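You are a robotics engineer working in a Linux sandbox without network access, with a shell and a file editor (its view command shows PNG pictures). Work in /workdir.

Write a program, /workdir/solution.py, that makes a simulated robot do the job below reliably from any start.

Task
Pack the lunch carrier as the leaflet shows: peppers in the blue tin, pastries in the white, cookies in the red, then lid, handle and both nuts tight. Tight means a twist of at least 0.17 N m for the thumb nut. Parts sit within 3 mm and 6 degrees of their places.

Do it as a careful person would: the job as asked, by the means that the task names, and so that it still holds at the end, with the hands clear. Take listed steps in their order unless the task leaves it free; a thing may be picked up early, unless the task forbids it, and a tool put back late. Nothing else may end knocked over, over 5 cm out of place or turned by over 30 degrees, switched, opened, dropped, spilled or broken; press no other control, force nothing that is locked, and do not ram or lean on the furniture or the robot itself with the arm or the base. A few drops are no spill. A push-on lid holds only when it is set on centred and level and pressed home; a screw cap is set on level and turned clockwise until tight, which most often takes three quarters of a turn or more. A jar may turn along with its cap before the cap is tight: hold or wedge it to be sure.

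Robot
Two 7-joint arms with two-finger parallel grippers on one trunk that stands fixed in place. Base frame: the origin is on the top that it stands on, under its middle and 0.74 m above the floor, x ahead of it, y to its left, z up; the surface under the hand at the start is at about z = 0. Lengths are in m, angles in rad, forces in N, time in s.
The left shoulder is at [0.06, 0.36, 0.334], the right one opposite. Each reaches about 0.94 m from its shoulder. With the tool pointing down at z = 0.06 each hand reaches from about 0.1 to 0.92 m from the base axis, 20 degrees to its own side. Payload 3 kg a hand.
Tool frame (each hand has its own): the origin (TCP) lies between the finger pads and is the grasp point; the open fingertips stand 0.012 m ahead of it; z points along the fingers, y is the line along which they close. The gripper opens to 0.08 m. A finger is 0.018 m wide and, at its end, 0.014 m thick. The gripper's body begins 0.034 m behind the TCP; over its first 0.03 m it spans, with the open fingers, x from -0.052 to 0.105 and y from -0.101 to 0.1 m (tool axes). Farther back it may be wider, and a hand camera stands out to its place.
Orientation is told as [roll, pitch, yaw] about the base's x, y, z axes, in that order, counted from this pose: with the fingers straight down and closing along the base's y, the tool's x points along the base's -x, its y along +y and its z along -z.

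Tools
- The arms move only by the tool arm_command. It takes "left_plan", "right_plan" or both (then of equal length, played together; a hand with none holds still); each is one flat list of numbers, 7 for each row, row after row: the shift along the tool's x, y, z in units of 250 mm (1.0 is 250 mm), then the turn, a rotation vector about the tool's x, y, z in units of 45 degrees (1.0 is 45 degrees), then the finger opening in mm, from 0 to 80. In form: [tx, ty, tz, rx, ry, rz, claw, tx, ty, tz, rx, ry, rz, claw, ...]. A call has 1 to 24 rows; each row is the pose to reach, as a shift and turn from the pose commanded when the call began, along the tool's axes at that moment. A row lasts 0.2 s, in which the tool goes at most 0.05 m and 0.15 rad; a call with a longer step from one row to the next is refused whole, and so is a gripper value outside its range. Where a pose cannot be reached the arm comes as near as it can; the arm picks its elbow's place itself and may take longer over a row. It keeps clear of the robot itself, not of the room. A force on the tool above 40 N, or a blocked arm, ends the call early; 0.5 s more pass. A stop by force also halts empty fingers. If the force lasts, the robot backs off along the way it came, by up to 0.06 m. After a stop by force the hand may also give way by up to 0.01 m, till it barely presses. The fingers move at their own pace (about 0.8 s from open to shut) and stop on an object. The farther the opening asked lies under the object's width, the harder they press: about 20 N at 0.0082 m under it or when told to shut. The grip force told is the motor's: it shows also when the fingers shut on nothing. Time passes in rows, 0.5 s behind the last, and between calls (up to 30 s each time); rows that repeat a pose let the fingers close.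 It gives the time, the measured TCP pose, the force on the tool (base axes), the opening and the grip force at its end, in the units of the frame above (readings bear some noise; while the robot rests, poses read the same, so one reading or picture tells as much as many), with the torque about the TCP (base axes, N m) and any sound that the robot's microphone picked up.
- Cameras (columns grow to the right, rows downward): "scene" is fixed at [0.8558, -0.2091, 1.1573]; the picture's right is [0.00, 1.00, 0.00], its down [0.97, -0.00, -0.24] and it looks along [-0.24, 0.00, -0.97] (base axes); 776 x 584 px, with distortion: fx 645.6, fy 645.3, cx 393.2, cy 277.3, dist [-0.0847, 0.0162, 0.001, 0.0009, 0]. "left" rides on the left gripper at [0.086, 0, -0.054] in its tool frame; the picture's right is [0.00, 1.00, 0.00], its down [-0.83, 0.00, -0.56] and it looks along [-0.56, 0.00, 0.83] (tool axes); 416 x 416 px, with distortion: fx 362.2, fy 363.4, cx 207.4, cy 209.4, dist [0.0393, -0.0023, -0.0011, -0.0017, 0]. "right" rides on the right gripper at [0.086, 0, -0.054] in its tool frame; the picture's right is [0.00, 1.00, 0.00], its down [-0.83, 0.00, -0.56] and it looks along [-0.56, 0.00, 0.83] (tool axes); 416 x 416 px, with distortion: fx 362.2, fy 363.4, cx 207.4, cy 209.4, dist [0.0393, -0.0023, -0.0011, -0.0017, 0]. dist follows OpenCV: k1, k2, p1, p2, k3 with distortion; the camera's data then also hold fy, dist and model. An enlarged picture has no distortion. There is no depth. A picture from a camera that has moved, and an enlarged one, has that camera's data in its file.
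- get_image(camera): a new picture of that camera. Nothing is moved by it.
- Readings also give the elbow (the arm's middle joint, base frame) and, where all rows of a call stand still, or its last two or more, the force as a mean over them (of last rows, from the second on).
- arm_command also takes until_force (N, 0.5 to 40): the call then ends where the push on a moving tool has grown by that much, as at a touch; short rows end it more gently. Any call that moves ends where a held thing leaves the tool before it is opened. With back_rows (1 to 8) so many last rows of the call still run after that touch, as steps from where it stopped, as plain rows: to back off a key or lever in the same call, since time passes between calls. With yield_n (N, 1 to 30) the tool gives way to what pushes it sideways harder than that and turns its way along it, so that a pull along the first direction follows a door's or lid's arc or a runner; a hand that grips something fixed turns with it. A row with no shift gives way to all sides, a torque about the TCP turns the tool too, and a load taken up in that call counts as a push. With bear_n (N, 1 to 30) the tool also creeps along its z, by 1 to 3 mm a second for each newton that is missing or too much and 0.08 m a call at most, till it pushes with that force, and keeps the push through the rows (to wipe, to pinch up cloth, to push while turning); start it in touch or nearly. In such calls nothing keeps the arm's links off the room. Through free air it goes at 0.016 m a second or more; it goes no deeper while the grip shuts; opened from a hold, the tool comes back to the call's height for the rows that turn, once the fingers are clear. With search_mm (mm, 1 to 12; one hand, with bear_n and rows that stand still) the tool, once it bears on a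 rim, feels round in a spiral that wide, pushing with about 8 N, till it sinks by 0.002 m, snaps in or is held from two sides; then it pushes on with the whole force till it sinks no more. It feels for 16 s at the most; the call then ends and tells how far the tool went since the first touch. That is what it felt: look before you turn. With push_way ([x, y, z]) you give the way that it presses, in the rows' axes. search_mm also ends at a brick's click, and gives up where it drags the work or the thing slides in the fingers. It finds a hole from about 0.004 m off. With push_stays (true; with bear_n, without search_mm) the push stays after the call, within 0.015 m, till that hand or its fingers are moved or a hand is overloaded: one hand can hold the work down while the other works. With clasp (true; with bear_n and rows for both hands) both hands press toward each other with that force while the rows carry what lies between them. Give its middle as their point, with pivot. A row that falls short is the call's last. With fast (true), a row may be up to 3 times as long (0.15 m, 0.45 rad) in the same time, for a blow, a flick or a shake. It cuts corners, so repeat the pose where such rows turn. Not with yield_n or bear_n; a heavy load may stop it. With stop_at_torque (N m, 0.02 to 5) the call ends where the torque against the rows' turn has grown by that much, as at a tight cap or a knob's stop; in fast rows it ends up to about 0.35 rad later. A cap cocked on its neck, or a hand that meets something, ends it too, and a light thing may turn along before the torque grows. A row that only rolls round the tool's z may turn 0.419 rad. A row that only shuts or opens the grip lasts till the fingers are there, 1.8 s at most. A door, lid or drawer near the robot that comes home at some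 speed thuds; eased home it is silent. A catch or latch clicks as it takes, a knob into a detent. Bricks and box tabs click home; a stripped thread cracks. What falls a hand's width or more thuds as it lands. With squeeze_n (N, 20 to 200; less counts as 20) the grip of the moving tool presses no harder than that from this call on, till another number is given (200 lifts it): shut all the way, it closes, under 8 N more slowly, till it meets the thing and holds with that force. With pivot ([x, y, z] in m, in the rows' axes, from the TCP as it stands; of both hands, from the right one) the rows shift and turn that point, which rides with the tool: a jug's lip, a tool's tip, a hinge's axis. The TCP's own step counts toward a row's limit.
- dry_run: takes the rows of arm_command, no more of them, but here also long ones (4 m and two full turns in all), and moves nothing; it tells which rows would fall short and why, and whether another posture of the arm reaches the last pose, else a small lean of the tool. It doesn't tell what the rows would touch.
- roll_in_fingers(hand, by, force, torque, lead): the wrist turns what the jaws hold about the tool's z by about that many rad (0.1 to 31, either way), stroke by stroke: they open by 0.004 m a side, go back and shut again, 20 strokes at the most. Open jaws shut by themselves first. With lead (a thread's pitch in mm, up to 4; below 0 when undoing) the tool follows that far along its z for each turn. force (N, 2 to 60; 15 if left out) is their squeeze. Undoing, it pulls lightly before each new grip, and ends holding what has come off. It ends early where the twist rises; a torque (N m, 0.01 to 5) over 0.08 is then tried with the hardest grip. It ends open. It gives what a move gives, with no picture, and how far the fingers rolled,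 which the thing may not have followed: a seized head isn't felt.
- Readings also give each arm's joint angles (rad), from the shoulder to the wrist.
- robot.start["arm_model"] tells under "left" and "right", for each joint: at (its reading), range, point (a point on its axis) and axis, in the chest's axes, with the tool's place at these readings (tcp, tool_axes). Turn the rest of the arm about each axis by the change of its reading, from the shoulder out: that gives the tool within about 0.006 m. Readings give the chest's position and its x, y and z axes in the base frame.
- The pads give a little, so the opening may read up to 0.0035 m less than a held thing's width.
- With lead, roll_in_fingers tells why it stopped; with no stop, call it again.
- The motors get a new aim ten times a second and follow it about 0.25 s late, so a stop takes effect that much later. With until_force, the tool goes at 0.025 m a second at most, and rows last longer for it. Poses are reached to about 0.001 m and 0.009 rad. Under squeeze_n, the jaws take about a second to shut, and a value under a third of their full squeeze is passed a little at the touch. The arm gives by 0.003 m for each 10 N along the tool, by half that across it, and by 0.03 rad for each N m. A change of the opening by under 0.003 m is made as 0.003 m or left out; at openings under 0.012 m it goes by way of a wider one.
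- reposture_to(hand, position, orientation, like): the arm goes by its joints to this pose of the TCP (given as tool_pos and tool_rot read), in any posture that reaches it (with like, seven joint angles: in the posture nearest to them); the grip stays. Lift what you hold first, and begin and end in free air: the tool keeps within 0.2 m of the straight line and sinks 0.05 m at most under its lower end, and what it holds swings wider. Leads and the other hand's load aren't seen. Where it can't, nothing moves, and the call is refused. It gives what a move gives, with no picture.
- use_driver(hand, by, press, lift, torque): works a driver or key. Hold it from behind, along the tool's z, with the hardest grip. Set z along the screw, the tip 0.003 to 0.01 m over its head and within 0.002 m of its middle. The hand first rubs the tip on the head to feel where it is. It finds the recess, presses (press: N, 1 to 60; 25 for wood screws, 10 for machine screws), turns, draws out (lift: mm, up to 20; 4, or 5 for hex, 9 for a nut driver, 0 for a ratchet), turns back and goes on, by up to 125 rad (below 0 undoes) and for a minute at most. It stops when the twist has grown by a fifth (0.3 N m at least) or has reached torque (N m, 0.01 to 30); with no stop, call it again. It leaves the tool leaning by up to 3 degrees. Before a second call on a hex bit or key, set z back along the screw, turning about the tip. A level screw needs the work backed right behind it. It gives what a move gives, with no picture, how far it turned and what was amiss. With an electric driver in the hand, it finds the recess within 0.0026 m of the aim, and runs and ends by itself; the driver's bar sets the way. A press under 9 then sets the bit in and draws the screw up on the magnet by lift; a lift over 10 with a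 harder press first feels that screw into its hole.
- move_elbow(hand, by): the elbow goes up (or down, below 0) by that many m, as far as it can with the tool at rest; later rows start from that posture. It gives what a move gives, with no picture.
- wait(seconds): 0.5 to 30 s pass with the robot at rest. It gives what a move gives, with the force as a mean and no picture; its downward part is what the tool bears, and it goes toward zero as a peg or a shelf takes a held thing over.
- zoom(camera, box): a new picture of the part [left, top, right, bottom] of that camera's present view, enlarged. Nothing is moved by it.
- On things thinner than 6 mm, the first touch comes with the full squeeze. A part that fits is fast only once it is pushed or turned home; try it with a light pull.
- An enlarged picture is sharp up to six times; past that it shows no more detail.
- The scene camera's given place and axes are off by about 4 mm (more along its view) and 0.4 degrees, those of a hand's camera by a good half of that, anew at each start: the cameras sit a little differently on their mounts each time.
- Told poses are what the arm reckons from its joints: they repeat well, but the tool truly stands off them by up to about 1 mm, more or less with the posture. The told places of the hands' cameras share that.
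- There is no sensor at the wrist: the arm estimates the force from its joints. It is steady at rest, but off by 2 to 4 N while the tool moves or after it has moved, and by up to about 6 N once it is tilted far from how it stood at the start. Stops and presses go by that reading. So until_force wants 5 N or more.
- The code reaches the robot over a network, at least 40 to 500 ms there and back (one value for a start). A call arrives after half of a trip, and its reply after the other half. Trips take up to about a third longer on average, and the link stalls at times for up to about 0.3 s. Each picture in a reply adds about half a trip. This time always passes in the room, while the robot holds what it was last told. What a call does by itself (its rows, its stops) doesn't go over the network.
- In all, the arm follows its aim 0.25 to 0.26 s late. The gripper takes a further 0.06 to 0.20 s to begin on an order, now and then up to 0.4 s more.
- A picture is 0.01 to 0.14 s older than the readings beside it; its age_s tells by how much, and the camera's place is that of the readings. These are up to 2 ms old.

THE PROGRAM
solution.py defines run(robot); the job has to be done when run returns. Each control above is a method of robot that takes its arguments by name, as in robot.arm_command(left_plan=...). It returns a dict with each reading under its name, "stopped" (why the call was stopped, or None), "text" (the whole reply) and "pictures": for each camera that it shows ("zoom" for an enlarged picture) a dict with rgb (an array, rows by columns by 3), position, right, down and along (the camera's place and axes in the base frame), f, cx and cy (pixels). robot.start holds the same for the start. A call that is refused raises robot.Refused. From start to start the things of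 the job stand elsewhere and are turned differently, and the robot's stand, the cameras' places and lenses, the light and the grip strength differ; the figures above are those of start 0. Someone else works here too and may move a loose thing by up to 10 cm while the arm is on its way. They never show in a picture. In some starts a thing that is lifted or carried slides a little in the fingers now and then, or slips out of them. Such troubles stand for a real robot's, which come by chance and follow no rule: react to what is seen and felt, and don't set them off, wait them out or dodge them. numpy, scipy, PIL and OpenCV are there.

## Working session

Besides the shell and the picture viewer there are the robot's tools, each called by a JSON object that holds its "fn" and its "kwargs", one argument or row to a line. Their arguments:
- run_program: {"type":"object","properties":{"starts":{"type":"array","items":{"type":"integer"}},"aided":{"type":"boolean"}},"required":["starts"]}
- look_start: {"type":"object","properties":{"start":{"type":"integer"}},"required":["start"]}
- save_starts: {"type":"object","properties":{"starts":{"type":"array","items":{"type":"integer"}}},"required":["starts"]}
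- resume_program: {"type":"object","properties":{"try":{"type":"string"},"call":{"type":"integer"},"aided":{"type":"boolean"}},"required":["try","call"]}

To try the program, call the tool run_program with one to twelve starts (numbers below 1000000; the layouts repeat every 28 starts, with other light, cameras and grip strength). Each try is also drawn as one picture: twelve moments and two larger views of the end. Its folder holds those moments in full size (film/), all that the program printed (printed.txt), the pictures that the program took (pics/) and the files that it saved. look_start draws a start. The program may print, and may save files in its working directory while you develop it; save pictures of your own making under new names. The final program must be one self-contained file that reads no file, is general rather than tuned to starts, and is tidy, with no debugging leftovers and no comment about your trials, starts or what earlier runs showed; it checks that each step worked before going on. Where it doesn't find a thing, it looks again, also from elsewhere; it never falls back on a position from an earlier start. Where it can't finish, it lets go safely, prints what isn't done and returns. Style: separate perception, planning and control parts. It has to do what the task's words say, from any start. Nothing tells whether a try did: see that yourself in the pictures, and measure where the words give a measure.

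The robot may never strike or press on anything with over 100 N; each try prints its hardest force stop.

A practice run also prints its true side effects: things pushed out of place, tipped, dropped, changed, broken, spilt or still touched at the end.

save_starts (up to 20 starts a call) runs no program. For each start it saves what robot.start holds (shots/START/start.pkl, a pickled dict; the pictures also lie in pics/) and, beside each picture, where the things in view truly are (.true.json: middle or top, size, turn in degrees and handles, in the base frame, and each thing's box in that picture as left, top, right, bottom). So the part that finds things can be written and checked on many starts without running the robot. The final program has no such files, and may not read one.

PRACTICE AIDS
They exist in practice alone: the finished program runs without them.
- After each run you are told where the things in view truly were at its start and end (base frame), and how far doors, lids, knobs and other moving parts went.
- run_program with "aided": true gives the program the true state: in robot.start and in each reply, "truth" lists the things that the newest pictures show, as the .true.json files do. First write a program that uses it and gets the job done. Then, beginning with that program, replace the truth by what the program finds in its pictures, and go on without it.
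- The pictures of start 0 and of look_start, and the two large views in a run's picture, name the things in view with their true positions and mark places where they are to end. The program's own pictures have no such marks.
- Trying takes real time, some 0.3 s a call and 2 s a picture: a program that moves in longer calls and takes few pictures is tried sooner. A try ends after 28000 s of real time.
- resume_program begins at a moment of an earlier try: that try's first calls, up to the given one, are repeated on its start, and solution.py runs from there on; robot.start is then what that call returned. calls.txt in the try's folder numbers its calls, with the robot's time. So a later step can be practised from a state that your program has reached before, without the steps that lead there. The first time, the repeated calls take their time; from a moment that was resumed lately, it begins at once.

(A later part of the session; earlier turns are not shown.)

```bash
cd /workdir; cat src/e_control.py
```

```text
# ======================================================================================================
# Control: routes to arm commands
# ======================================================================================================

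ROWS_PER_CALL = 24
TOUCH, PUSH = 6.0, 12.0  # newtons
TIGHT = 0.17  # newton metres
NUT_SQUEEZE = 22  # newtons: the pads then slip on a nut that is tight, before the carrier turns along
TWIST_STEP = 5 * DEG
NUT_FLATS = 22.7 * MM  # the width of a nut across its flats
OFF_NUT = (HOLDS['nut'].width + 6) * MM  # the opening at which the fingers pass round a nut
PARKING = {'left': (0.48, 0.5, 0.36), 'right': (0.43, -0.65, 0.36)}  # beside the work, in free air
HOVER = (ROD_TOP + 14) * MM  # the height of a part's base over the carrier, before it goes down


class Mishap(Exception):
    """A step did not go as planned."""


class Arm:
    """One arm: its latest readings, its camera and what it carries."""

    def __init__(self, robot, side):
        self.robot, self.side = robot, side
        self.sign = 1 if side == 'left' else -1
        self.shoulder = np.array(robot.start['chest position']) + robot.start['arm_model'][side]['point'][0]
        self.lens = robot.start['pictures'][side]
        self.parking = Pose(PARKING[side], DOWN)
        self.mount = None  # the correction of the camera's told place, once it is calibrated
        self.other = None
        self.load = None  # the carried body, with its pose in the tool frame
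        self.transfer = None  # how it was taken
        self.read(robot.start)
        self.aim, self.claw = self.tool, self.opening  # what the arm and the fingers were last told

    def read(self, reply):
        angles = Rotation.from_euler('xyz', reply[f'{self.side}_tool_rot'])
        self.tool = Pose(reply[f'{self.side}_tool_pos'], angles.as_matrix() @ DOWN)
        self.opening = reply[f'{self.side}_gripper_width']
        self.squeeze = reply[f'{self.side}_gripper_force']
        self.torque = np.array(reply[f'{self.side}_ft_torque'])
        self.joints = np.array(reply[f'{self.side}_joint angles'])

    @property
    def carried(self):
        return self.load and self.load.at(self.tool @ self.load.pose)

    @property
    def pinching(self):
        """Whether the fingers have stopped on something."""
        return self.squeeze > 1.5 and self.opening > self.claw + 0.5 * MM

    @property
    def firmness(self):
        """How firmly the load's pose in the fingers is known."""
        return belief((2.5, 0.6, 2.5), (1.5, 2 if self.load.kind in FOODS else 4, 2), self.tool.R)

    def pause(self, seconds):
        self.read(self.robot.wait(seconds=seconds))

    def hold(self, body):
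        self.load = body.at(self.tool.inverse() @ body.pose)

    def bringing(self, target):
        """The tool pose that brings the load to a pose. A round load keeps the spin at which it was taken."""
        return target @ self.load.pose.inverse()

    def posture(self, tool):
        return Posture(self.shoulder, self.sign, tool)

    def hull(self, tool):
        """Points all over the hand and its load, and under the arm's links."""
        points = [tool(hand_skin(max(self.opening, self.claw))), self.posture(tool).skin]
        return np.vstack(points + ([tool(self.load.skin)] if self.load else []))

    def swing(self, goal):
        """By how much the heading must change on the way to the goal, keeping within the wrist's range."""
        sideways = wrap(bearing(goal.p - self.shoulder) - bearing(self.aim.p - self.shoulder))
        rough = self.sign * (self.posture(goal).joints[6] - self.joints[6]) + sideways
        return rough + wrap(heading_of(goal) - heading_of(self.aim) - rough)

    def is_at(self, goal, distance=6 * MM, angle=2 * DEG):
        return all(np.less(self.tool.gap(goal), (distance, angle)))

    def plan(self, route):
        """A route's poses as rows, counted from the last aim. A number in a route sets the fingers."""
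        rows, back, pose, claw, spin = [], self.aim.inverse(), self.aim, self.claw, np.zeros(3)
        for item in route:
            pose, claw = (item, claw) if isinstance(item, Pose) else (pose, item)
            step = back @ pose
            short = turn_vector(step.R)
            spin = min(short, short - 2 * np.pi * unit(short), key=lambda option: np.linalg.norm(option - spin))
            rows.append([*step.p / 0.25, *spin / (45 * DEG), float(np.clip(claw / MM, 0, 80))])
        return rows

    def reaches(self, goal):
        """Whether the arm can get over a pose and then down to it."""
        lead = Pose((*goal.p[:2], max(goal.p[2] + 0.05, 0.21)), goal.R)
        route = [self.posture(pose).eased for pose in sweep(self.tool, lead, self.swing(lead), 10)[1:-1]] + [lead, goal]
        reply = self.robot.dry_run(**{f'{self.side}_plan': np.ravel(self.plan(route)).tolist()})
        return 'fall short' not in reply['text']

    @property
    def wound(self):
        """Whether the upper arm has turned half round, as it may when it passes the vertical."""
        return abs(self.joints[2]) > np.pi / 2

    def raise_elbow(self):
        """The elbow drifts to the side as the hand moves. Bring it back up, where the plans expect it.

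        An upper arm that leans back has to be held closer to that, or it winds round on its way forward.
        """
        for _ in range(3):
            aside = abs(np.sin(self.joints[1]) * np.sin(self.joints[2]))
            if aside > (0.28 if self.joints[1] > 0 else 0.18) and not self.wound:
                self.read(self.robot.move_elbow(hand=self.side, by=0.3))

    def run(self, route, **options):
        """Play a route. Returns why it was stopped, if it was."""
        return play({self: route}, **options)

    def go(self, *goals, pace=1.0, **options):
        """Go straight through some poses. Returns why the move was stopped, if it was."""
        for _ in range(3):
            stopped = self.run(straight(self.aim, *goals, pace=pace), **options)
            if not slipped(stopped):
                return stopped
            goals = goals[-1:]
        raise Mishap('the grip does not hold')

    def rise(self, height, pace=1.0):
        if self.go(self.aim.raised(height), pace=pace):
            raise Mishap('the hand is held down')

    def clear_off(self):
        """Go straight up until the load is higher than the rods, or the empty hand higher than the whole carrier."""
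        missing = (HOVER if self.load else HOVER + 25 * MM) - self.hull(self.tool)[:, 2].min()
        if missing > 2 * MM:
            self.rise(missing)

    def feel(self, *goals, force=TOUCH):
        """Go straight through some poses, slowly. Returns whether a touch of that force ended the move."""
        return bool(self.go(*goals, pace=0.5, until_force=force))

    def grip(self, kind):
        """Close on a part. Food is held by the opening alone, which is asked for again where the fingers overshoot."""
        claw = HOLDS[kind].claw * MM
        for _ in range(3):
            self.run([claw], squeeze_n=20 if kind in FOODS else 200)
            if self.opening > claw - 1.5 * MM:
                break

    def let_go(self, opening):
        self.run([opening])
        self.load = self.transfer = None

    def roll(self, start, angle):
        """Rows that only turn the tool about its own axis; clockwise, seen from above, for a positive angle."""
        count = int(abs(angle) / ROW_ROLL) + 1
        return [start.spun(angle * (k + 1) / count) for k in range(count)]

    def regrip(self, middle):
        """Let go of a nut, turn back to where a stroke begins, and take hold of it again."""
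        rows = self.roll(self.aim, turn_vector(self.aim.R.T @ middle.spun(-STROKE / 2).R)[2])
        self.run([OFF_NUT, *rows, rows[-1], 0.0], squeeze_n=NUT_SQUEEZE)
        if not self.pinching:
            raise Mishap('the nut is not between the fingers')

    def stroke(self, middle):
        """Take a new hold of a nut and turn it clockwise. Returns whether it was felt to slip between the pads."""
        self.regrip(middle)
        before = self.opening
        if self.run(self.roll(self.aim, STROKE)):
            raise Mishap('the turn of a nut was stopped')
        return abs(self.opening - before) > 0.3 * MM

    def twist(self, middle):
        """Turn a nut in small steps until it begins to force the fingers off its flats.

        Returns the torque that it bears then, read against open fingers.
        """
        self.regrip(middle)
        narrowest = self.opening
        for _ in range(int(STROKE / TWIST_STEP)):
            self.run([self.aim.spun(TWIST_STEP)])
            narrowest = min(narrowest, self.opening)
            if narrowest + 0.2 * MM < self.opening and narrowest < NUT_FLATS + 0.5 * MM:
                break
        held = self.torque[2]
        self.let_go(OFF_NUT)
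        return held - self.torque[2]

    def blinds(self):
        return [(solid, pose, 2 * MM) for solid, pose in hand_pieces(self.tool, self.opening)]

    def look(self, centre=None, radius=None):
        """A picture from the hand's camera; enlarged round a ball, if one is given."""
        if centre is None:
            picture = self.robot.get_image(camera=self.side)['pictures'][self.side]
        else:
            seen = (self.tool @ CAMERA @ (self.mount or Pose())).inverse()(centre)
            depth, edge = max(seen[2], 0.03), min(self.lens['rgb'].shape[:2])
            half = np.clip(self.lens['f'] * radius / depth * np.linalg.norm(seen) / depth, edge / 12, edge / 2)
            middle = np.clip(seen[:2] / depth * self.lens['f'] + (self.lens['cx'], self.lens['cy']), half, edge - half)
            box = np.r_[middle - half, middle + half].round().astype(int).tolist()
            picture = self.robot.zoom(camera=self.side, box=box)['pictures']['zoom']
        return View(picture, self.mount, self.blinds()[:2 * len(FINGER)] + self.other.blinds())


def slipped(stopped):
    """Whether a call ended because the grip went slack. A light grip does that without losing its load, too."""
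    return 'left the tool' in (stopped or '')


def play(routes, **options):
    """Play one call's worth of the routes of one or both arms together. Returns why it was stopped, if it was."""
    plans = {arm: arm.plan(route[:ROWS_PER_CALL]) for arm, route in routes.items()}
    count = max(map(len, plans.values()))
    flat = {f'{arm.side}_plan': np.ravel(rows + rows[-1:] * (count - len(rows))).tolist() for arm, rows in plans.items()}
    reply = next(iter(plans)).robot.arm_command(**flat, **options)
    for arm, rows in plans.items():
        arm.read(reply)
        arm.other.read(reply)
        last = np.array(rows[-1])
        arm.aim, arm.claw = arm.aim @ Pose(last[:3] * 0.25, turn(last[3:6], 45 * DEG)), last[6] * MM
        on_course = not reply['stopped'] and arm.is_at(arm.aim, 2 * MM, DEG)
        arm.aim = arm.aim.toward(arm.tool, 0.35 if on_course else 1)  # the joints move in steps, so readings scatter
    return reply['stopped']


# ======================================================================================================
# Control: what the two arms do together, guided by their cameras
# ======================================================================================================

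TOURS = (  # what the left and the right camera look at: x, y, the distance, and the slant in degrees
    [((0.48, 0.15, 0.56, 15), (0.46, -0.42, 0.60, 22)), ((0.52, 0.25, 0.45, 0), (0.48, -0.28, 0.52, 0)),
     ((0.52, 0.03, 0.45, 0), (0.50, -0.52, 0.52, 0))],
    [((0.62, 0.00, 0.45, 15), (0.58, -0.60, 0.50, 15)), ((0.60, 0.40, 0.45, 15), (0.55, -0.20, 0.45, 15)),
     ((0.42, 0.35, 0.50, 0), (0.34, -0.30, 0.50, 0))],
)


class Crew:
    """Both arms, and what they know of the table."""

    def __init__(self, robot):
        self.robot = robot
        self.left, self.right = self.arms = Arm(robot, 'left'), Arm(robot, 'right')
        self.left.other, self.right.other = self.right, self.left
        self.table = Table()
        self.tried = []  # the ways in which the present step has been set about

    def advance(self, goals):
        """Take one or both hands through free air toward their goals, as far as one call goes."""
        terrain = Terrain(self.table.bodies(), 15 * MM)
        stopped = play({arm: transit(arm, goal, terrain) for arm, goal in goals.items()})
        if stopped and not slipped(stopped):
            raise Mishap(f'a move was stopped: {stopped}')
        for arm in goals:
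            if stopped and arm.load:
                self.check_load(arm)
            arm.raise_elbow()

    def unwind(self, arm):
        """Turn an upper arm back, in the free air of its parking place."""
        for _ in range(3):
            if not arm.is_at(arm.parking, 50 * MM, 20 * DEG):
                self.advance({arm: arm.parking})
        arm.read(self.robot.reposture_to(hand=arm.side, position=arm.parking.p.tolist(), orientation=[0, 0, 0],
                                         like=arm.posture(arm.parking).joints.tolist()))
        arm.aim = arm.tool

    def travel(self, goals):
        """Take one or both hands to their goals."""
        for _ in range(6):
            for arm in goals:
                if arm.wound:
                    self.unwind(arm)
            remaining = {arm: goal for arm, goal in goals.items() if not arm.is_at(goal, 3 * MM, DEG)}
            if not remaining:
                return
            self.advance(remaining)
        if not all(arm.is_at(goal, 15 * MM, 4 * DEG) for arm, goal in goals.items()):
            raise Mishap('a hand did not get to its goal')

    def posts(self, arm):
        """Two poses from which a hand can watch the other one work on the carrier, the nearer one first."""
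        return viewpoints([arm], self.table.bodies(), self.table.frame.pose.p + Z * ROD_TOP * MM, 0.42, 60,
                          -arm.sign * np.array([90, 100, 110]), (-30, 30))[1]

    def make_way(self, arm, points):
        """Take the other hand out of the way of this one, which is going to work at some points."""
        def clear(pose):
            return all(arm.sign * (point - pose.p)[1] > 0.08 and np.linalg.norm((point - pose.p)[:2]) > 0.24 for point in points)

        if not clear(arm.other.tool):
            self.travel({arm.other: next(filter(clear, self.posts(arm.other)), arm.other.parking)})

    def watch(self, arm, centre, radius, count):
        """Pictures from one or both of an arm's watch posts."""
        views = []
        for post in self.posts(arm)[:count]:
            if not arm.is_at(post, 20 * MM, 4 * DEG):
                self.travel({arm: post})
            views.append(arm.look(centre, radius))
        return views

    def survey(self):
        """Look the table over, from a second set of places too if need be, and find everything anew."""
        shots = []
        for tour in TOURS:
            for stop in tour:
                self.travel({arm: eye_pose(np.array([x, y, 0]), distance, 0, slant * DEG)
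                             for arm, (x, y, distance, slant) in zip(self.arms, stop)})
                shots += [(arm, arm.look()) for arm in self.arms]
            views = [view for _, view in shots]
            furnished = self.table.locate_fixtures(views)
            if self.table.locate_carrier(views):
                for arm, view in shots:
                    view.mount = arm.mount or self.calibrate(arm)
                if self.table.locate_parts(views) and furnished:
                    return
        if not self.table.carrier:
            raise Mishap('the frame is not to be seen')

    def calibrate(self, arm):
        """Find how a camera sits on its mount, by looking at the frame from three sides."""
        frame, views = self.table.frame, []
        self.make_way(arm, [frame.centre + 0.2 * side * Y for side in SIDES])
        ahead = bearing(frame.centre - arm.shoulder) / DEG
        for pose in viewpoints([arm], self.table.bodies(), frame.centre, 0.27, 34, ahead + np.arange(-40, 41, 20), (80, 0, -80))[1]:
            self.travel({arm: pose})
            views.append(arm.look(frame.centre, 0.115))
        fit_well([frame], views, [RESTING], 6 * MM, calibrate=True)
        if frame.quality < PRESENT:
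            raise Mishap('the frame is not where it was seen')
        arm.mount = views[0].mount
        return arm.mount

    def look_round(self, centre, distance):
        """Two pictures of a spot from above, taken from two sides."""
        arms = sorted(self.arms, key=lambda arm: np.linalg.norm(centre - arm.shoulder))
        arm, poses = viewpoints(arms, self.table.bodies(), centre, distance, 35, range(0, 360, 10), (-40, 40))
        self.make_way(arm, [pose.p for pose in poses])
        views = []
        for pose in poses:
            self.travel({arm: pose})
            views.append(arm.look())
        return views

    def look_in(self, arm, place, tin):
        """Two pictures of a place in a tin: from where the hand is, and from about a quarter turn further round."""
        views = [arm.look(tin.centre, 0.085)]
        distance, headings = (HOVER + 0.1 - place[2]) / np.cos(22 * DEG), heading_of(arm.tool) / DEG + np.array([-75, 75])
        self.travel({arm: viewpoints([arm], self.table.bodies(), place, distance, 22, headings)[1][0]})
        return views + [arm.look(tin.centre, 0.085)]

    def inspect(self, body):
        """Look at a part on the table, or round where it lay, and note how it lies now."""
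        others = [other for other in self.table.bodies(but=body) if other not in self.table.mats]
        found = find(self.look_round(body.centre, 0.24 + body.shape.radius), {body.kind: 1}, self.table.mats, others)
        if not found:
            self.table.phantoms.append(body)
            raise Mishap(f'the {body.kind} is not where it was seen')
        body.pose = found[0].pose

    def choose(self, body, grips, targets, **options):
        """The best way to bring a body to one of the targets that an arm can really go, if there is any."""
        favourite = self.right if body.kind in (*TIN_HEIGHT, 'lid') else self.left
        verdicts = {}

        def within_reach(way, pose):
            key = (way.arm, *pose.p.round(4), *pose.R.round(3).ravel())
            if key not in verdicts and len(verdicts) < 40:
                self.make_way(way.arm, [way.pick.p, way.target.p])
                verdicts[key] = way.arm.reaches(pose)
            return verdicts.get(key)

        ways = transfers((favourite, favourite.other), body, grips, targets, self.table.bodies(but=body), self.tried, **options)
        return next((way for way in ways if within_reach(way, way.release) and within_reach(way, way.pick)), None)

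    def pick(self, body, way):
        """Take a part up. Returns False, with its pose corrected, if it doesn't lie as was thought."""
        arm, grip = way.arm, way.grip
        lead = (70 if body.kind in TIN_HEIGHT else 45) * MM
        self.make_way(arm, [way.pick.p])
        arm.claw = grip.wide
        self.travel({arm: way.pick.raised(lead)})
        others = [other for other in self.table.bodies(but=body) if other not in self.table.fixtures]
        mats = None if self.table.lodges(body) else self.table.mats
        seen = refit(body.at(way.origin), [arm.look()], mats, others, least_paint=SHADED)
        if seen.quality < PRESENT:
            self.tried.append(way)
            self.inspect(body)
            return False
        body.pose, pick = seen.pose, seen.pose @ grip.pose
        if any(np.greater(pick.gap(way.pick), (7 * MM, 10 * DEG))):
            return False
        self.tried.append(way)
        if Terrain(self.table.bodies(but=body), MM).gap(pick(hand_skin(grip.wide))) < 0:
            return False
        if arm.feel(pick.raised(lead - 15 * MM), pick):
            raise Mishap(f'the fingers met something on their way down to the {body.kind}')
        arm.grip(body.kind)
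        self.table.loose.remove(body)
        arm.hold(seen.at(seen.pose.shifted(arm.tool.R[:, 1] * ((arm.tool.p - pick.p) @ arm.tool.R[:, 1]))))
        arm.transfer = Transfer(arm, grip, seen.pose, way.target)
        arm.rise(25 * MM, pace=0.4)
        self.check_load(arm)
        return True

    def holds(self, arm):
        """Whether the load is still in the fingers; how it sits there is noted. Food is held too lightly to be felt."""
        held, view = arm.carried, arm.look()
        fit_well([held], [view], [arm.firmness], 4 * MM)
        seen = shows(held, [view], least_paint=SHADED)
        if seen:
            arm.hold(held)
        if held.kind in FOODS:
            return seen
        if not arm.pinching:
            arm.pause(1.0)
        return arm.pinching

    def check_load(self, arm):
        """See that the load is still in the fingers. Returns by what angle it has turned in them."""
        before = arm.load
        if not self.holds(arm):
            raise Mishap(f'the {before.kind} is not in the fingers')
        return before.pose.gap(arm.load.pose)[1]

    def set_down(self, arm, target):
        """Stand the load on the table."""
        self.make_way(arm, [target.p])
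        self.travel({arm: arm.bringing(target).raised(25 * MM)})
        arm.feel(arm.bringing(target).raised(MM))
        self.table.loose.append(arm.load.at(target))
        arm.let_go(arm.transfer.grip.wide)
        arm.rise(40 * MM)

    def free_hands(self):
        """Put back what a hand holds, and take both hands up and away from what they were at."""
        for arm in self.arms:
            if arm.load and self.holds(arm):
                arm.clear_off()
                self.set_down(arm, return_pose(arm, self.table))
            elif arm.load or arm.pinching:
                arm.let_go(arm.opening + 4 * MM)
            arm.clear_off()

    def track(self, base, seen, views, scenery):
        """Take note of where a part of the carrier has been seen."""
        if seen.quality < PRESENT or not turned_right(seen, views, scenery):
            raise Mishap('the carrier is not where it was seen')
        self.table.follow(base, seen.pose)

    def gauge(self, arm, views, base):
        """Measure the load and a part of the carrier in the same pictures, so that the cameras' errors cancel."""
        held, seen = arm.carried, base.at(base.pose)
        scenery = [body for body in self.table.carrier if body is not base]
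        fit_well([held, seen], views, [arm.firmness, STANDING], 3.5 * MM, scenery)
        self.track(base, seen, views, [held, *scenery])
        if not shows(held, views, [seen, *scenery], SHADED) or not turned_right(held, views, [seen, *scenery]):
            raise Mishap(f'the {held.kind} is not held as was thought')
        arm.hold(held)
```

```bash
cd /workdir; cat src/d_plan.py
```

```text
# ======================================================================================================
# Planning: routes and viewpoints
# ======================================================================================================

ROW_SHIFT, ROW_TURN, ROW_ROLL = 0.045, 0.135, 0.4  # the most that a row may do
HEADROOM = 15 * MM
SECOND_CHOICE = 8.0  # the charge, comparable to seconds, for using the arm that is less well placed


def attitude(heading, lean=0.0):
    """Tool axes for a hand whose camera faces along the heading; a positive lean swings the camera up."""
    return turn(Z, heading) @ turn(Y, lean) @ DOWN


def heading_of(tool):
    return Pose(R=tool.R @ DOWN).yaw


def eye_pose(target, distance, heading, slant):
    """The tool pose from which the camera looks at the target, by `slant` off the vertical."""
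    axes = attitude(heading, CAMERA_TILT - slant)
    return Pose(target - distance * axes @ CAMERA.R[:, 2] - axes @ CAMERA_AT, axes)


class Terrain:
    """The height of whatever stands on the table, with each thing widened by a margin."""
    LOW, HIGH = REACH_LOW - 0.15, REACH_HIGH + 0.15

    def __init__(self, bodies, margin):
        self.step = np.clip(margin / 3, 0.7 * MM, 4 * MM)
        self.heights = np.zeros(((self.HIGH - self.LOW) / self.step).astype(int), np.float32)
        for body in bodies:
            for solid in body.shape.solids:
                self.add(solid, body.pose, margin)

    def cells(self, points):
        return np.clip(((points[:, :2] - self.LOW) / self.step).round().astype(int), 0, np.array(self.heights.shape) - 1)

    def add(self, solid, pose, margin):
        points = pose(solid.points)
        first, last = self.cells(np.array([points.min(0) - margin, points.max(0) + margin]))
        window = np.s_[first[0]:last[0] + 1, first[1]:last[1] + 1]
        places = np.stack(np.mgrid[window], -1) * self.step + self.LOW - pose.p[:2]
        normals = solid.planes[:, :3] @ pose.R.T
        slack = margin * np.hypot(normals[:, 0], normals[:, 1]) - solid.planes[:, 3] - places @ normals[:, :2].T
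        upper = normals[:, 2] > -1e-4
        top = (slack[..., upper] / np.maximum(normals[upper, 2], 1e-4)).min(-1)
        covered = top >= (slack[..., ~upper] / normals[~upper, 2]).max(-1)
        if solid.floor is not None:
            top[np.linalg.norm(places, axis=-1) < TIN_INSIDE * MM - margin] = solid.floor * MM
        self.heights[window] = np.maximum(self.heights[window], np.where(covered, top + pose.p[2], 0))

    def under(self, points):
        return self.heights[tuple(self.cells(points).T)]

    def gap(self, points):
        """How far the points may sink before one of them touches; below zero, how far they must rise."""
        return float((points[:, 2] - self.under(points)).min())

    def cost(self, points):
        """A charge for points that come near, where their place is known only roughly."""
        gap = self.gap(points)
        return np.inf if gap < 0 else max(0.0, 10 - gap / (3 * MM))


def duration(start, goal):
    """About how many seconds an arm takes from one posture to another."""
    return 0.2 * max(np.linalg.norm(goal.tool.p - start.tool.p) / ROW_SHIFT, abs(goal.joints[6] - start.joints[6]) / ROW_TURN)


def straight(start, *goals, pace=1.0):
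    """Rows along straight lines through the goals."""
    route = []
    for goal in goals:
        distance, angle = start.gap(goal)
        count = int(max(distance / ROW_SHIFT, angle / ROW_TURN) / pace) + 1
        route += [start.toward(goal, (k + 1) / count) for k in range(count)]
        start = goal
    return route


def sweep(start, goal, swing, count):
    """Poses from the start to the goal, with the heading swung by the given angle on the way."""
    unswung = goal.turned(turn(Z, -swing))
    return [start.toward(unswung, share).turned(turn(Z, swing * share)) for share in np.linspace(0, 1, count + 1)]


def transit(arm, goal, terrain):
    """Rows that take an arm from its last aim to the goal: over the terrain and no higher, and within easy reach."""
    start, swing = arm.aim, arm.swing(goal)
    distance, angle = start.gap(goal.turned(turn(Z, -swing)))
    poses = sweep(start, goal, swing, int(max(distance / 0.02, (angle + abs(swing)) / 0.12)) + 1)
    poses[1:-1] = [arm.posture(pose).eased for pose in poses[1:-1]]
    needed = np.array([pose.p[2] + max(0, HEADROOM - terrain.gap(arm.hull(pose))) for pose in poses])
    needed = np.maximum(needed, np.maximum(np.r_[needed[1:], 0], np.r_[0, needed[:-1]]) - 5 * MM)
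    apart = np.abs(np.arange(len(poses))[:, None] - np.arange(len(poses)))
    needed = (needed - apart * 0.025).max(1)
    heights = np.minimum(np.maximum.accumulate(needed), np.maximum.accumulate(needed[::-1])[::-1])
    raised = [Pose((*pose.p[:2], height), pose.R) for pose, height in zip(poses, heights)]
    raised[1:-1] = [arm.posture(pose).eased for pose in raised[1:-1]]
    route, fine = [start], straight(start, *raised, goal, pace=0.2)
    for pose, following in zip(fine, fine[1:]):
        distance, angle = route[-1].gap(following)
        if distance > ROW_SHIFT or angle > ROW_TURN:
            route.append(pose)
    return route[1:] + [goal]


def viewpoints(arms, bodies, target, distance, slant, headings, offsets=(0,)):
    """Poses that look at a target from some offsets of one of the headings (in degrees), and the arm to take them.

    The easiest series is chosen, and begins at its nearer end. The first arm is preferred.
    """
    terrain, options = Terrain(bodies, 15 * MM), []
    for arm, heading in itertools.product(arms, headings):
        postures = [arm.posture(eye_pose(target, distance, (heading + offset) * DEG, slant * DEG)) for offset in offsets]
        cost = SECOND_CHOICE * arms.index(arm)
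        cost += sum(posture.strain + terrain.cost(arm.hull(posture.tool)) for posture in postures)
        for series in (postures, postures[::-1]):
            way = sum(map(duration, [arm.posture(arm.tool)] + series, series))
            options.append((cost + way, arm, [posture.tool for posture in series]))
    return min(options, key=lambda option: option[0])[1:]


# ======================================================================================================
# Planning: the places on the carrier, and grips
# ======================================================================================================

SEATS = {'blue tin': 4.3, 'white tin': 54.2, 'red tin': 92.2, 'lid': 122.0, 'handle': 148.0, 'nut': 151.8}
THREAD_START, PITCH = 158.0, 1.0
QUADRANTS = [(22.7, 22.7), (-22.7, -22.7), (-22.7, 22.7), (22.7, -22.7)]
FILLINGS = {  # each tin's food, and the places in it
    'blue tin': ('pepper', QUADRANTS),
    'white tin': ('pastry', [(27.7, 0), (-27.7, 0)]),
    'red tin': ('cookie', QUADRANTS),
}
HEADINGS = np.arange(0, 360, 15) * DEG
FOOD_YAWS = np.array([0, -10, 10, -20, 20, -30, 30]) * DEG
NUT_YAWS = np.array([0, 180, -25, 25, 155, 205]) * DEG
STROKE = 110 * DEG  # how far the fingers can turn a nut beside the handle


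@dataclass
class Place:
    """Where a part belongs, in millimetres over the frame or over the topmost tin, and its possible yaws there."""
    kind: str
    spot: tuple
    yaws: tuple
    on_tin: bool = False

    def base(self, table):
        return table.top if self.on_tin else table.frame

    def poses(self, table):
        return [self.base(table).pose @ Pose(np.array(self.spot) * MM, turn(Z, yaw)) for yaw in self.yaws]

    def height(self, table):
        return self.poses(table)[0].p[2]

    def entry(self, table):
        """The height of the part's base at which it meets the rods, or the lid its tin."""
        if self.kind == 'lid':
            return self.height(table) + TIN_FOOT * MM
        return (ROD_TOP - TIN_HEIGHT.get(self.kind, LUG_BOTTOM) + LUG_BOTTOM) * MM

    def nearest(self, table, pose):
        return min(self.poses(table), key=lambda target: target.gap(pose)[1])

    def error(self, table, body):
        """How far a body is from this place, and by what angle."""
        target = self.nearest(table, body.pose)
        angle = body.pose.tilt if body.shape.round else target.gap(body.pose)[1]
        return np.linalg.norm(target(body.shape.centre) - body.centre), angle


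def leaflet_order():
    """All places, in the order in which the leaflet fills them.

    A food's x points to the middle of its tin. A nut's place is where it stops on its rod before it is turned.
    """
    both_ways, places = (0, np.pi), []
    for tin, (food, spots) in FILLINGS.items():
        places.append(Place(tin, (0, 0, SEATS[tin]), both_ways))
        places += [Place(food, (x, y, TIN_FLOOR), bearing((-x, -y)) + FOOD_YAWS, on_tin=True) for x, y in spots]
    places.append(Place('lid', (0, 0, SEATS['lid'] - SEATS['red tin']), HEADINGS, on_tin=True))
    places.append(Place('handle', (0, 0, SEATS['handle']), both_ways))
    return places + [Place('nut', (side * ROD_X, 0, THREAD_START), NUT_YAWS) for side in SIDES]


@dataclass
class Hold:
    """How a part is held, in millimetres and degrees."""
    width: float
    claw: float  # the opening to ask for; food is soft or brittle, and is barely squeezed
    height: float  # of the TCP over the part's base
    inset: float = 0.0  # of the TCP toward the tin's middle, so that the fingertips clear its wall
    lean: float = 0.0  # of the hand toward the tin's middle, so that it clears the rods


HOLDS = {
    'pepper': Hold(39, 35, 33, 6.2, 13), 'pastry': Hold(50, 47, 21, 7, 6), 'cookie': Hold(40, 36, 16.5, 6, 6),
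    'nut': Hold(24.6, 0, 15.5), 'lid': Hold(25.4, 0, 28.5), 'handle': Hold(15.5, 0, 36.2),
    **{name: Hold(8, 0, height - 5) for name, height in TIN_HEIGHT.items()},
}
FOOD_DROP = 24 * MM  # the most that food may fall into its place, where the fingers can't follow it down


@dataclass
class Grip:
    """The tool's pose in a part's frame, the part's width there, and how much less this grip is liked."""
    pose: Pose
    width: float
    cost: float = 0.0
    play: float = 13 * MM

    @property
    def wide(self):
        """The opening on the way to the part."""
        return min(self.width + self.play, 80 * MM)

    @property
    def slack(self):
        """The opening that just lets go of the part."""
        return self.width + 2.7 * MM


def usual_grips(kind):
    """The grips by which a part is put into the carrier; for round parts, those at one heading."""
    hold = HOLDS[kind]
    point, width = Z * hold.height * MM, hold.width * MM
    if kind in TIN_HEIGHT:
        wall = (TIN_INSIDE + TIN_OUTSIDE) / 2 * MM * Y
        return [Grip(Pose(point + side * wall + Z * abs(lean) / 16 * MM, attitude(heading, lean * DEG)), width, abs(lean) / 3)
                for lean in (0, -16, 16, -30, 30) for side in SIDES for heading in (0, np.pi)]
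    if kind == 'handle':
        return [Grip(Pose(point, turn(X, roll * DEG) @ attitude(heading)), width, abs(roll) / 8)
                for roll in (0, -12, 12, -24, 24) for heading in (0, np.pi)]
    if kind in FOODS:
        point, lean = point + X * hold.inset * MM, hold.lean * DEG
        return [Grip(Pose(point, attitude(heading, sign * lean)), width, flipped + cramped, play * MM)
                for heading, sign, flipped in ((0, 1, 0), (np.pi, -1, 2)) for play, cramped in ((13, 0), (4, 9))]
    return [Grip(Pose(point, DOWN), width)]


def righting_grips(body, offsets=((0, 0), (3, 3), (6, 7))):
    """Grips that close along the level axis about which a fallen part must turn to stand.

    The offsets move the grip toward the part's top and away from the table.
    """
    height, width = (24, 72) if body.kind == 'handle' else (HOLDS[body.kind].height * 0.73, HOLDS[body.kind].width)
    up = body.pose.R.T @ Z
    away = turn(Z, np.sign(up[1]) * np.pi / 2 if body.kind == 'handle' else bearing(up))
    leans = np.arange(0, body.pose.tilt + 2 * DEG, 4 * DEG)
    return [Grip(Pose(away @ (raised, 0, height + along) * MM, away @ turn(Y, lean) @ turn(Z, flip) @ DOWN),
                 width * MM, raised / 4)
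            for lean, flip, (along, raised) in itertools.product(leans, (0, np.pi), offsets)]


def cramped_grips(body):
    """Slanted, shallow and narrow variants of the plain grips, good enough to move a part out of a tight corner."""
    if body.fallen:
        plain = sorted(righting_grips(body, [(2, 3.5)]), key=lambda grip: (body.pose.R @ grip.pose.R)[2, 2])[:2]
    elif body.kind in TIN_HEIGHT:
        plain = [Grip(Pose(R=turn(Z, angle * DEG)) @ grip.pose, grip.width, abs(angle) / 30)
                 for grip in usual_grips(body.kind)[:4] for angle in (0, -45, 45)]
    else:
        hold = HOLDS[body.kind]
        plain = [Grip(Pose(Z * hold.height * MM, attitude(heading)), hold.width * MM)
                 for heading in (0, np.pi)[:1 if body.shape.round else 2]]
    variants = itertools.product(plain, (0, -16, 16, -32, 32), (0, -4, 4), (0, 3, 5.8), (13, 5))
    return [Grip(grip.pose @ Pose(np.array([aside, 0, -back]) * MM, turn(Y, lean * DEG)), grip.width,
                 grip.cost + abs(lean) / 16 + abs(aside) / 4 + back + (13 - play) / 4, play * MM)
            for grip, lean, aside, back, play in variants]


class Room:
    """Judges how much room the hand has among some bodies when it comes straight down."""
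    MARGINS, COSTS, CLEARANCE = (7 * MM, 4 * MM, 2 * MM), (0.0, 1.5, 5.0), 1.2 * MM

    def __init__(self, bodies):
        self.terrains = [Terrain(bodies, margin) for margin in self.MARGINS]
        self.rough = Terrain(bodies, 12 * MM)

    def cost(self, points):
        """Nothing for ample room, more for less, and infinity where the points don't fit."""
        fits = (cost for cost, terrain in zip(self.COSTS, self.terrains) if terrain.gap(points) > self.CLEARANCE)
        return next(fits, np.inf)

    def effort(self, arm, posture, swings=()):
        """The charge for the arm's links and joints as it comes down to a posture, and swings the hand there."""
        passed = [posture.tool.raised(0.09), *(posture.tool.spun(swing) for swing in swings)]
        return self.rough.cost(posture.skin) + max(posture.strain, *(arm.posture(tool).strain for tool in passed))

    def rise(self, points):
        """How far the points must rise to fit."""
        return max(0.0, self.CLEARANCE - self.terrains[-1].gap(points))


@dataclass
class Transfer:
    """One way to move a part: with which arm and grip, from where, and to where."""
    arm: object
    grip: Grip
    origin: Pose
    target: Pose

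    @property
    def pick(self):
        return self.origin @ self.grip.pose

    @property
    def release(self):
        return self.target @ self.grip.pose


def transfers(arms, body, grips, targets, others, tried=(), drop=0.0, swings=()):
    """The ways to bring a body to a target, or to at most `drop` over it, that leave room for the hand. Best first.

    At the target, the hand must be able to turn by the swings, and should not hide the part from the other hand's camera.
    Ways like those that have been tried are liked less.
    """
    room, own = Room(others), Room([body])
    origins = [body.pose.spun(angle) for angle in HEADINGS] if body.shape.round and not body.fallen else [body.pose]

    def worn(arm, tool):
        return 4.0 * sum(way.arm is arm and all(np.less(tool.gap(pose), (15 * MM, 25 * DEG)))
                         for way in tried for pose in (way.pick, way.release))

    def picks(arm, grip):
        now = arm.posture(arm.tool)
        for origin in origins:
            tool = origin @ grip.pose
            hand = tool(hand_skin(grip.wide))
            cost = SECOND_CHOICE * arms.index(arm) + grip.cost + room.cost(hand) + own.cost(hand)
            if cost < np.inf:
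                posture = arm.posture(tool)
                yield cost + worn(arm, tool) + room.effort(arm, posture) + duration(now, posture), origin, posture

    def releases(arm, grip):
        for number, target in enumerate(targets):
            tool = target @ grip.pose
            hand = tool(hand_skin(grip.slack if drop else grip.wide))
            rise = room.rise(hand)
            if rise <= drop:
                posture = arm.posture(tool.raised(rise))
                cost = room.cost(hand + Z * (rise + 1e-4)) + rise / (4 * MM) + (0.4 * number if drop else 0)
                hiding = max(0.0, arm.sign * (target.p - tool.p)[1] - 20 * MM) / (4 * MM)
                yield cost + hiding + worn(arm, tool) + room.effort(arm, posture, swings), target, posture

    def possible(options):
        return [option for option in options if option[0] < np.inf]

    starts = [(arm, grip, possible(picks(arm, grip))) for arm in arms for grip in grips]
    starts = sorted((start for start in starts if start[2]), key=lambda start: min(option[0] for option in start[2]))
    whole = ((arm, grip, firsts, possible(releases(arm, grip))) for arm, grip, firsts in starts)
    ways = [(first + second + duration(start, end), Transfer(arm, grip, origin, target))
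            for arm, grip, firsts, seconds in itertools.islice((entry for entry in whole if entry[3]), 24)
            for (first, origin, start), (second, target, end) in itertools.product(firsts, seconds)]
    return [way for _, way in sorted(ways, key=lambda entry: entry[0])]


def handiest(arms, body, poses, others):
    """Of some poses in which a fallen part might be laid down, those from which it can best be stood up."""
    room = Room(others)
    grips = [grip for grip in righting_grips(body)
             if (poses[0] @ grip.pose)(hand_skin(grip.wide))[:, 2].min() > (MAT_TOP + 2) * MM]
    grips = sorted(grips, key=lambda grip: grip.pose.R[2, 2])[:10]

    def cost(arm, pose, grip):
        tool = pose @ grip.pose
        hand = grip.cost + room.cost(tool(hand_skin(grip.wide)))
        return hand + room.effort(arm, arm.posture(tool)) if hand < np.inf else hand

    costs = np.array([min(cost(arm, pose, grip) for arm in arms for grip in grips) for pose in poses])
    return [pose for pose, cost in zip(poses, costs) if cost < costs.min() + 3]


def release_pose(arm, target, carrier):
    """The tool pose at which to let go of food: as deep as the opened fingers fit, if need be a little off the wall."""
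    terrain, options = Terrain(carrier, 1.5 * MM), []
    for inward in (0, 0.6 * MM, 1.2 * MM):
        tool = arm.bringing(target @ Pose(X * inward))
        rise = max(0, -terrain.gap(tool(hand_skin(arm.transfer.grip.slack)))) + Room.CLEARANCE
        options.append((rise + 4 * inward, tool.raised(rise)))
    return min(options, key=lambda option: option[0])[1]


def free_poses(table, body):
    """Poses in which a part may be put down on a mat, upright or fallen as it is now, with nothing near it.

    The spots are preferred that are roomy, far from tall things, and near the part.
    """
    radius = body.shape.radius + 5 * MM
    spots = np.vstack([mat.pose(corners(*(np.linspace(-reach, reach, 7) for reach in
                                          (mat.shape.solids[0].points.max(0)[:2] - radius) / MM), (MAT_TOP,)))
                       for mat in table.mats])
    skins = np.vstack([other.skin[::5] for other in table.bodies(but=body) if other not in table.mats])
    room, off_tall, off_body = (np.linalg.norm(spots[:, None, :2] - points[:, :2], axis=2).min(1)
                                for points in (skins, skins[skins[:, 2] > 0.1], body.centre[None]))
    merit = np.minimum(room, radius + 60 * MM) + 0.3 * np.minimum(off_tall, 0.18) - 0.12 * np.abs(off_body - 0.1)
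    spots = [spots[k] for k in np.argsort(-merit) if room[k] > radius + 15 * MM][:6]
    return [at_rest(body.at(Pose(spot, turn(Z, yaw) @ body.pose.R)), table.mats).pose
            for spot in spots for yaw in HEADINGS[::2]]


def return_pose(arm, table):
    """Where to put an arm's load down again: where it came from, unless a free spot is much easier for the hand."""
    room, part = Room(table.bodies()), arm.load.at(arm.transfer.origin)

    def cost(target):
        tool = arm.bringing(target)
        hand = room.cost(tool(hand_skin(arm.transfer.grip.wide)) + Z * 2 * MM)
        return hand + room.effort(arm, arm.posture(tool)) + (0 if target is part.pose else SECOND_CHOICE)

    return min(([] if table.lodges(part) else [part.pose]) + free_poses(table, part), key=cost)
```

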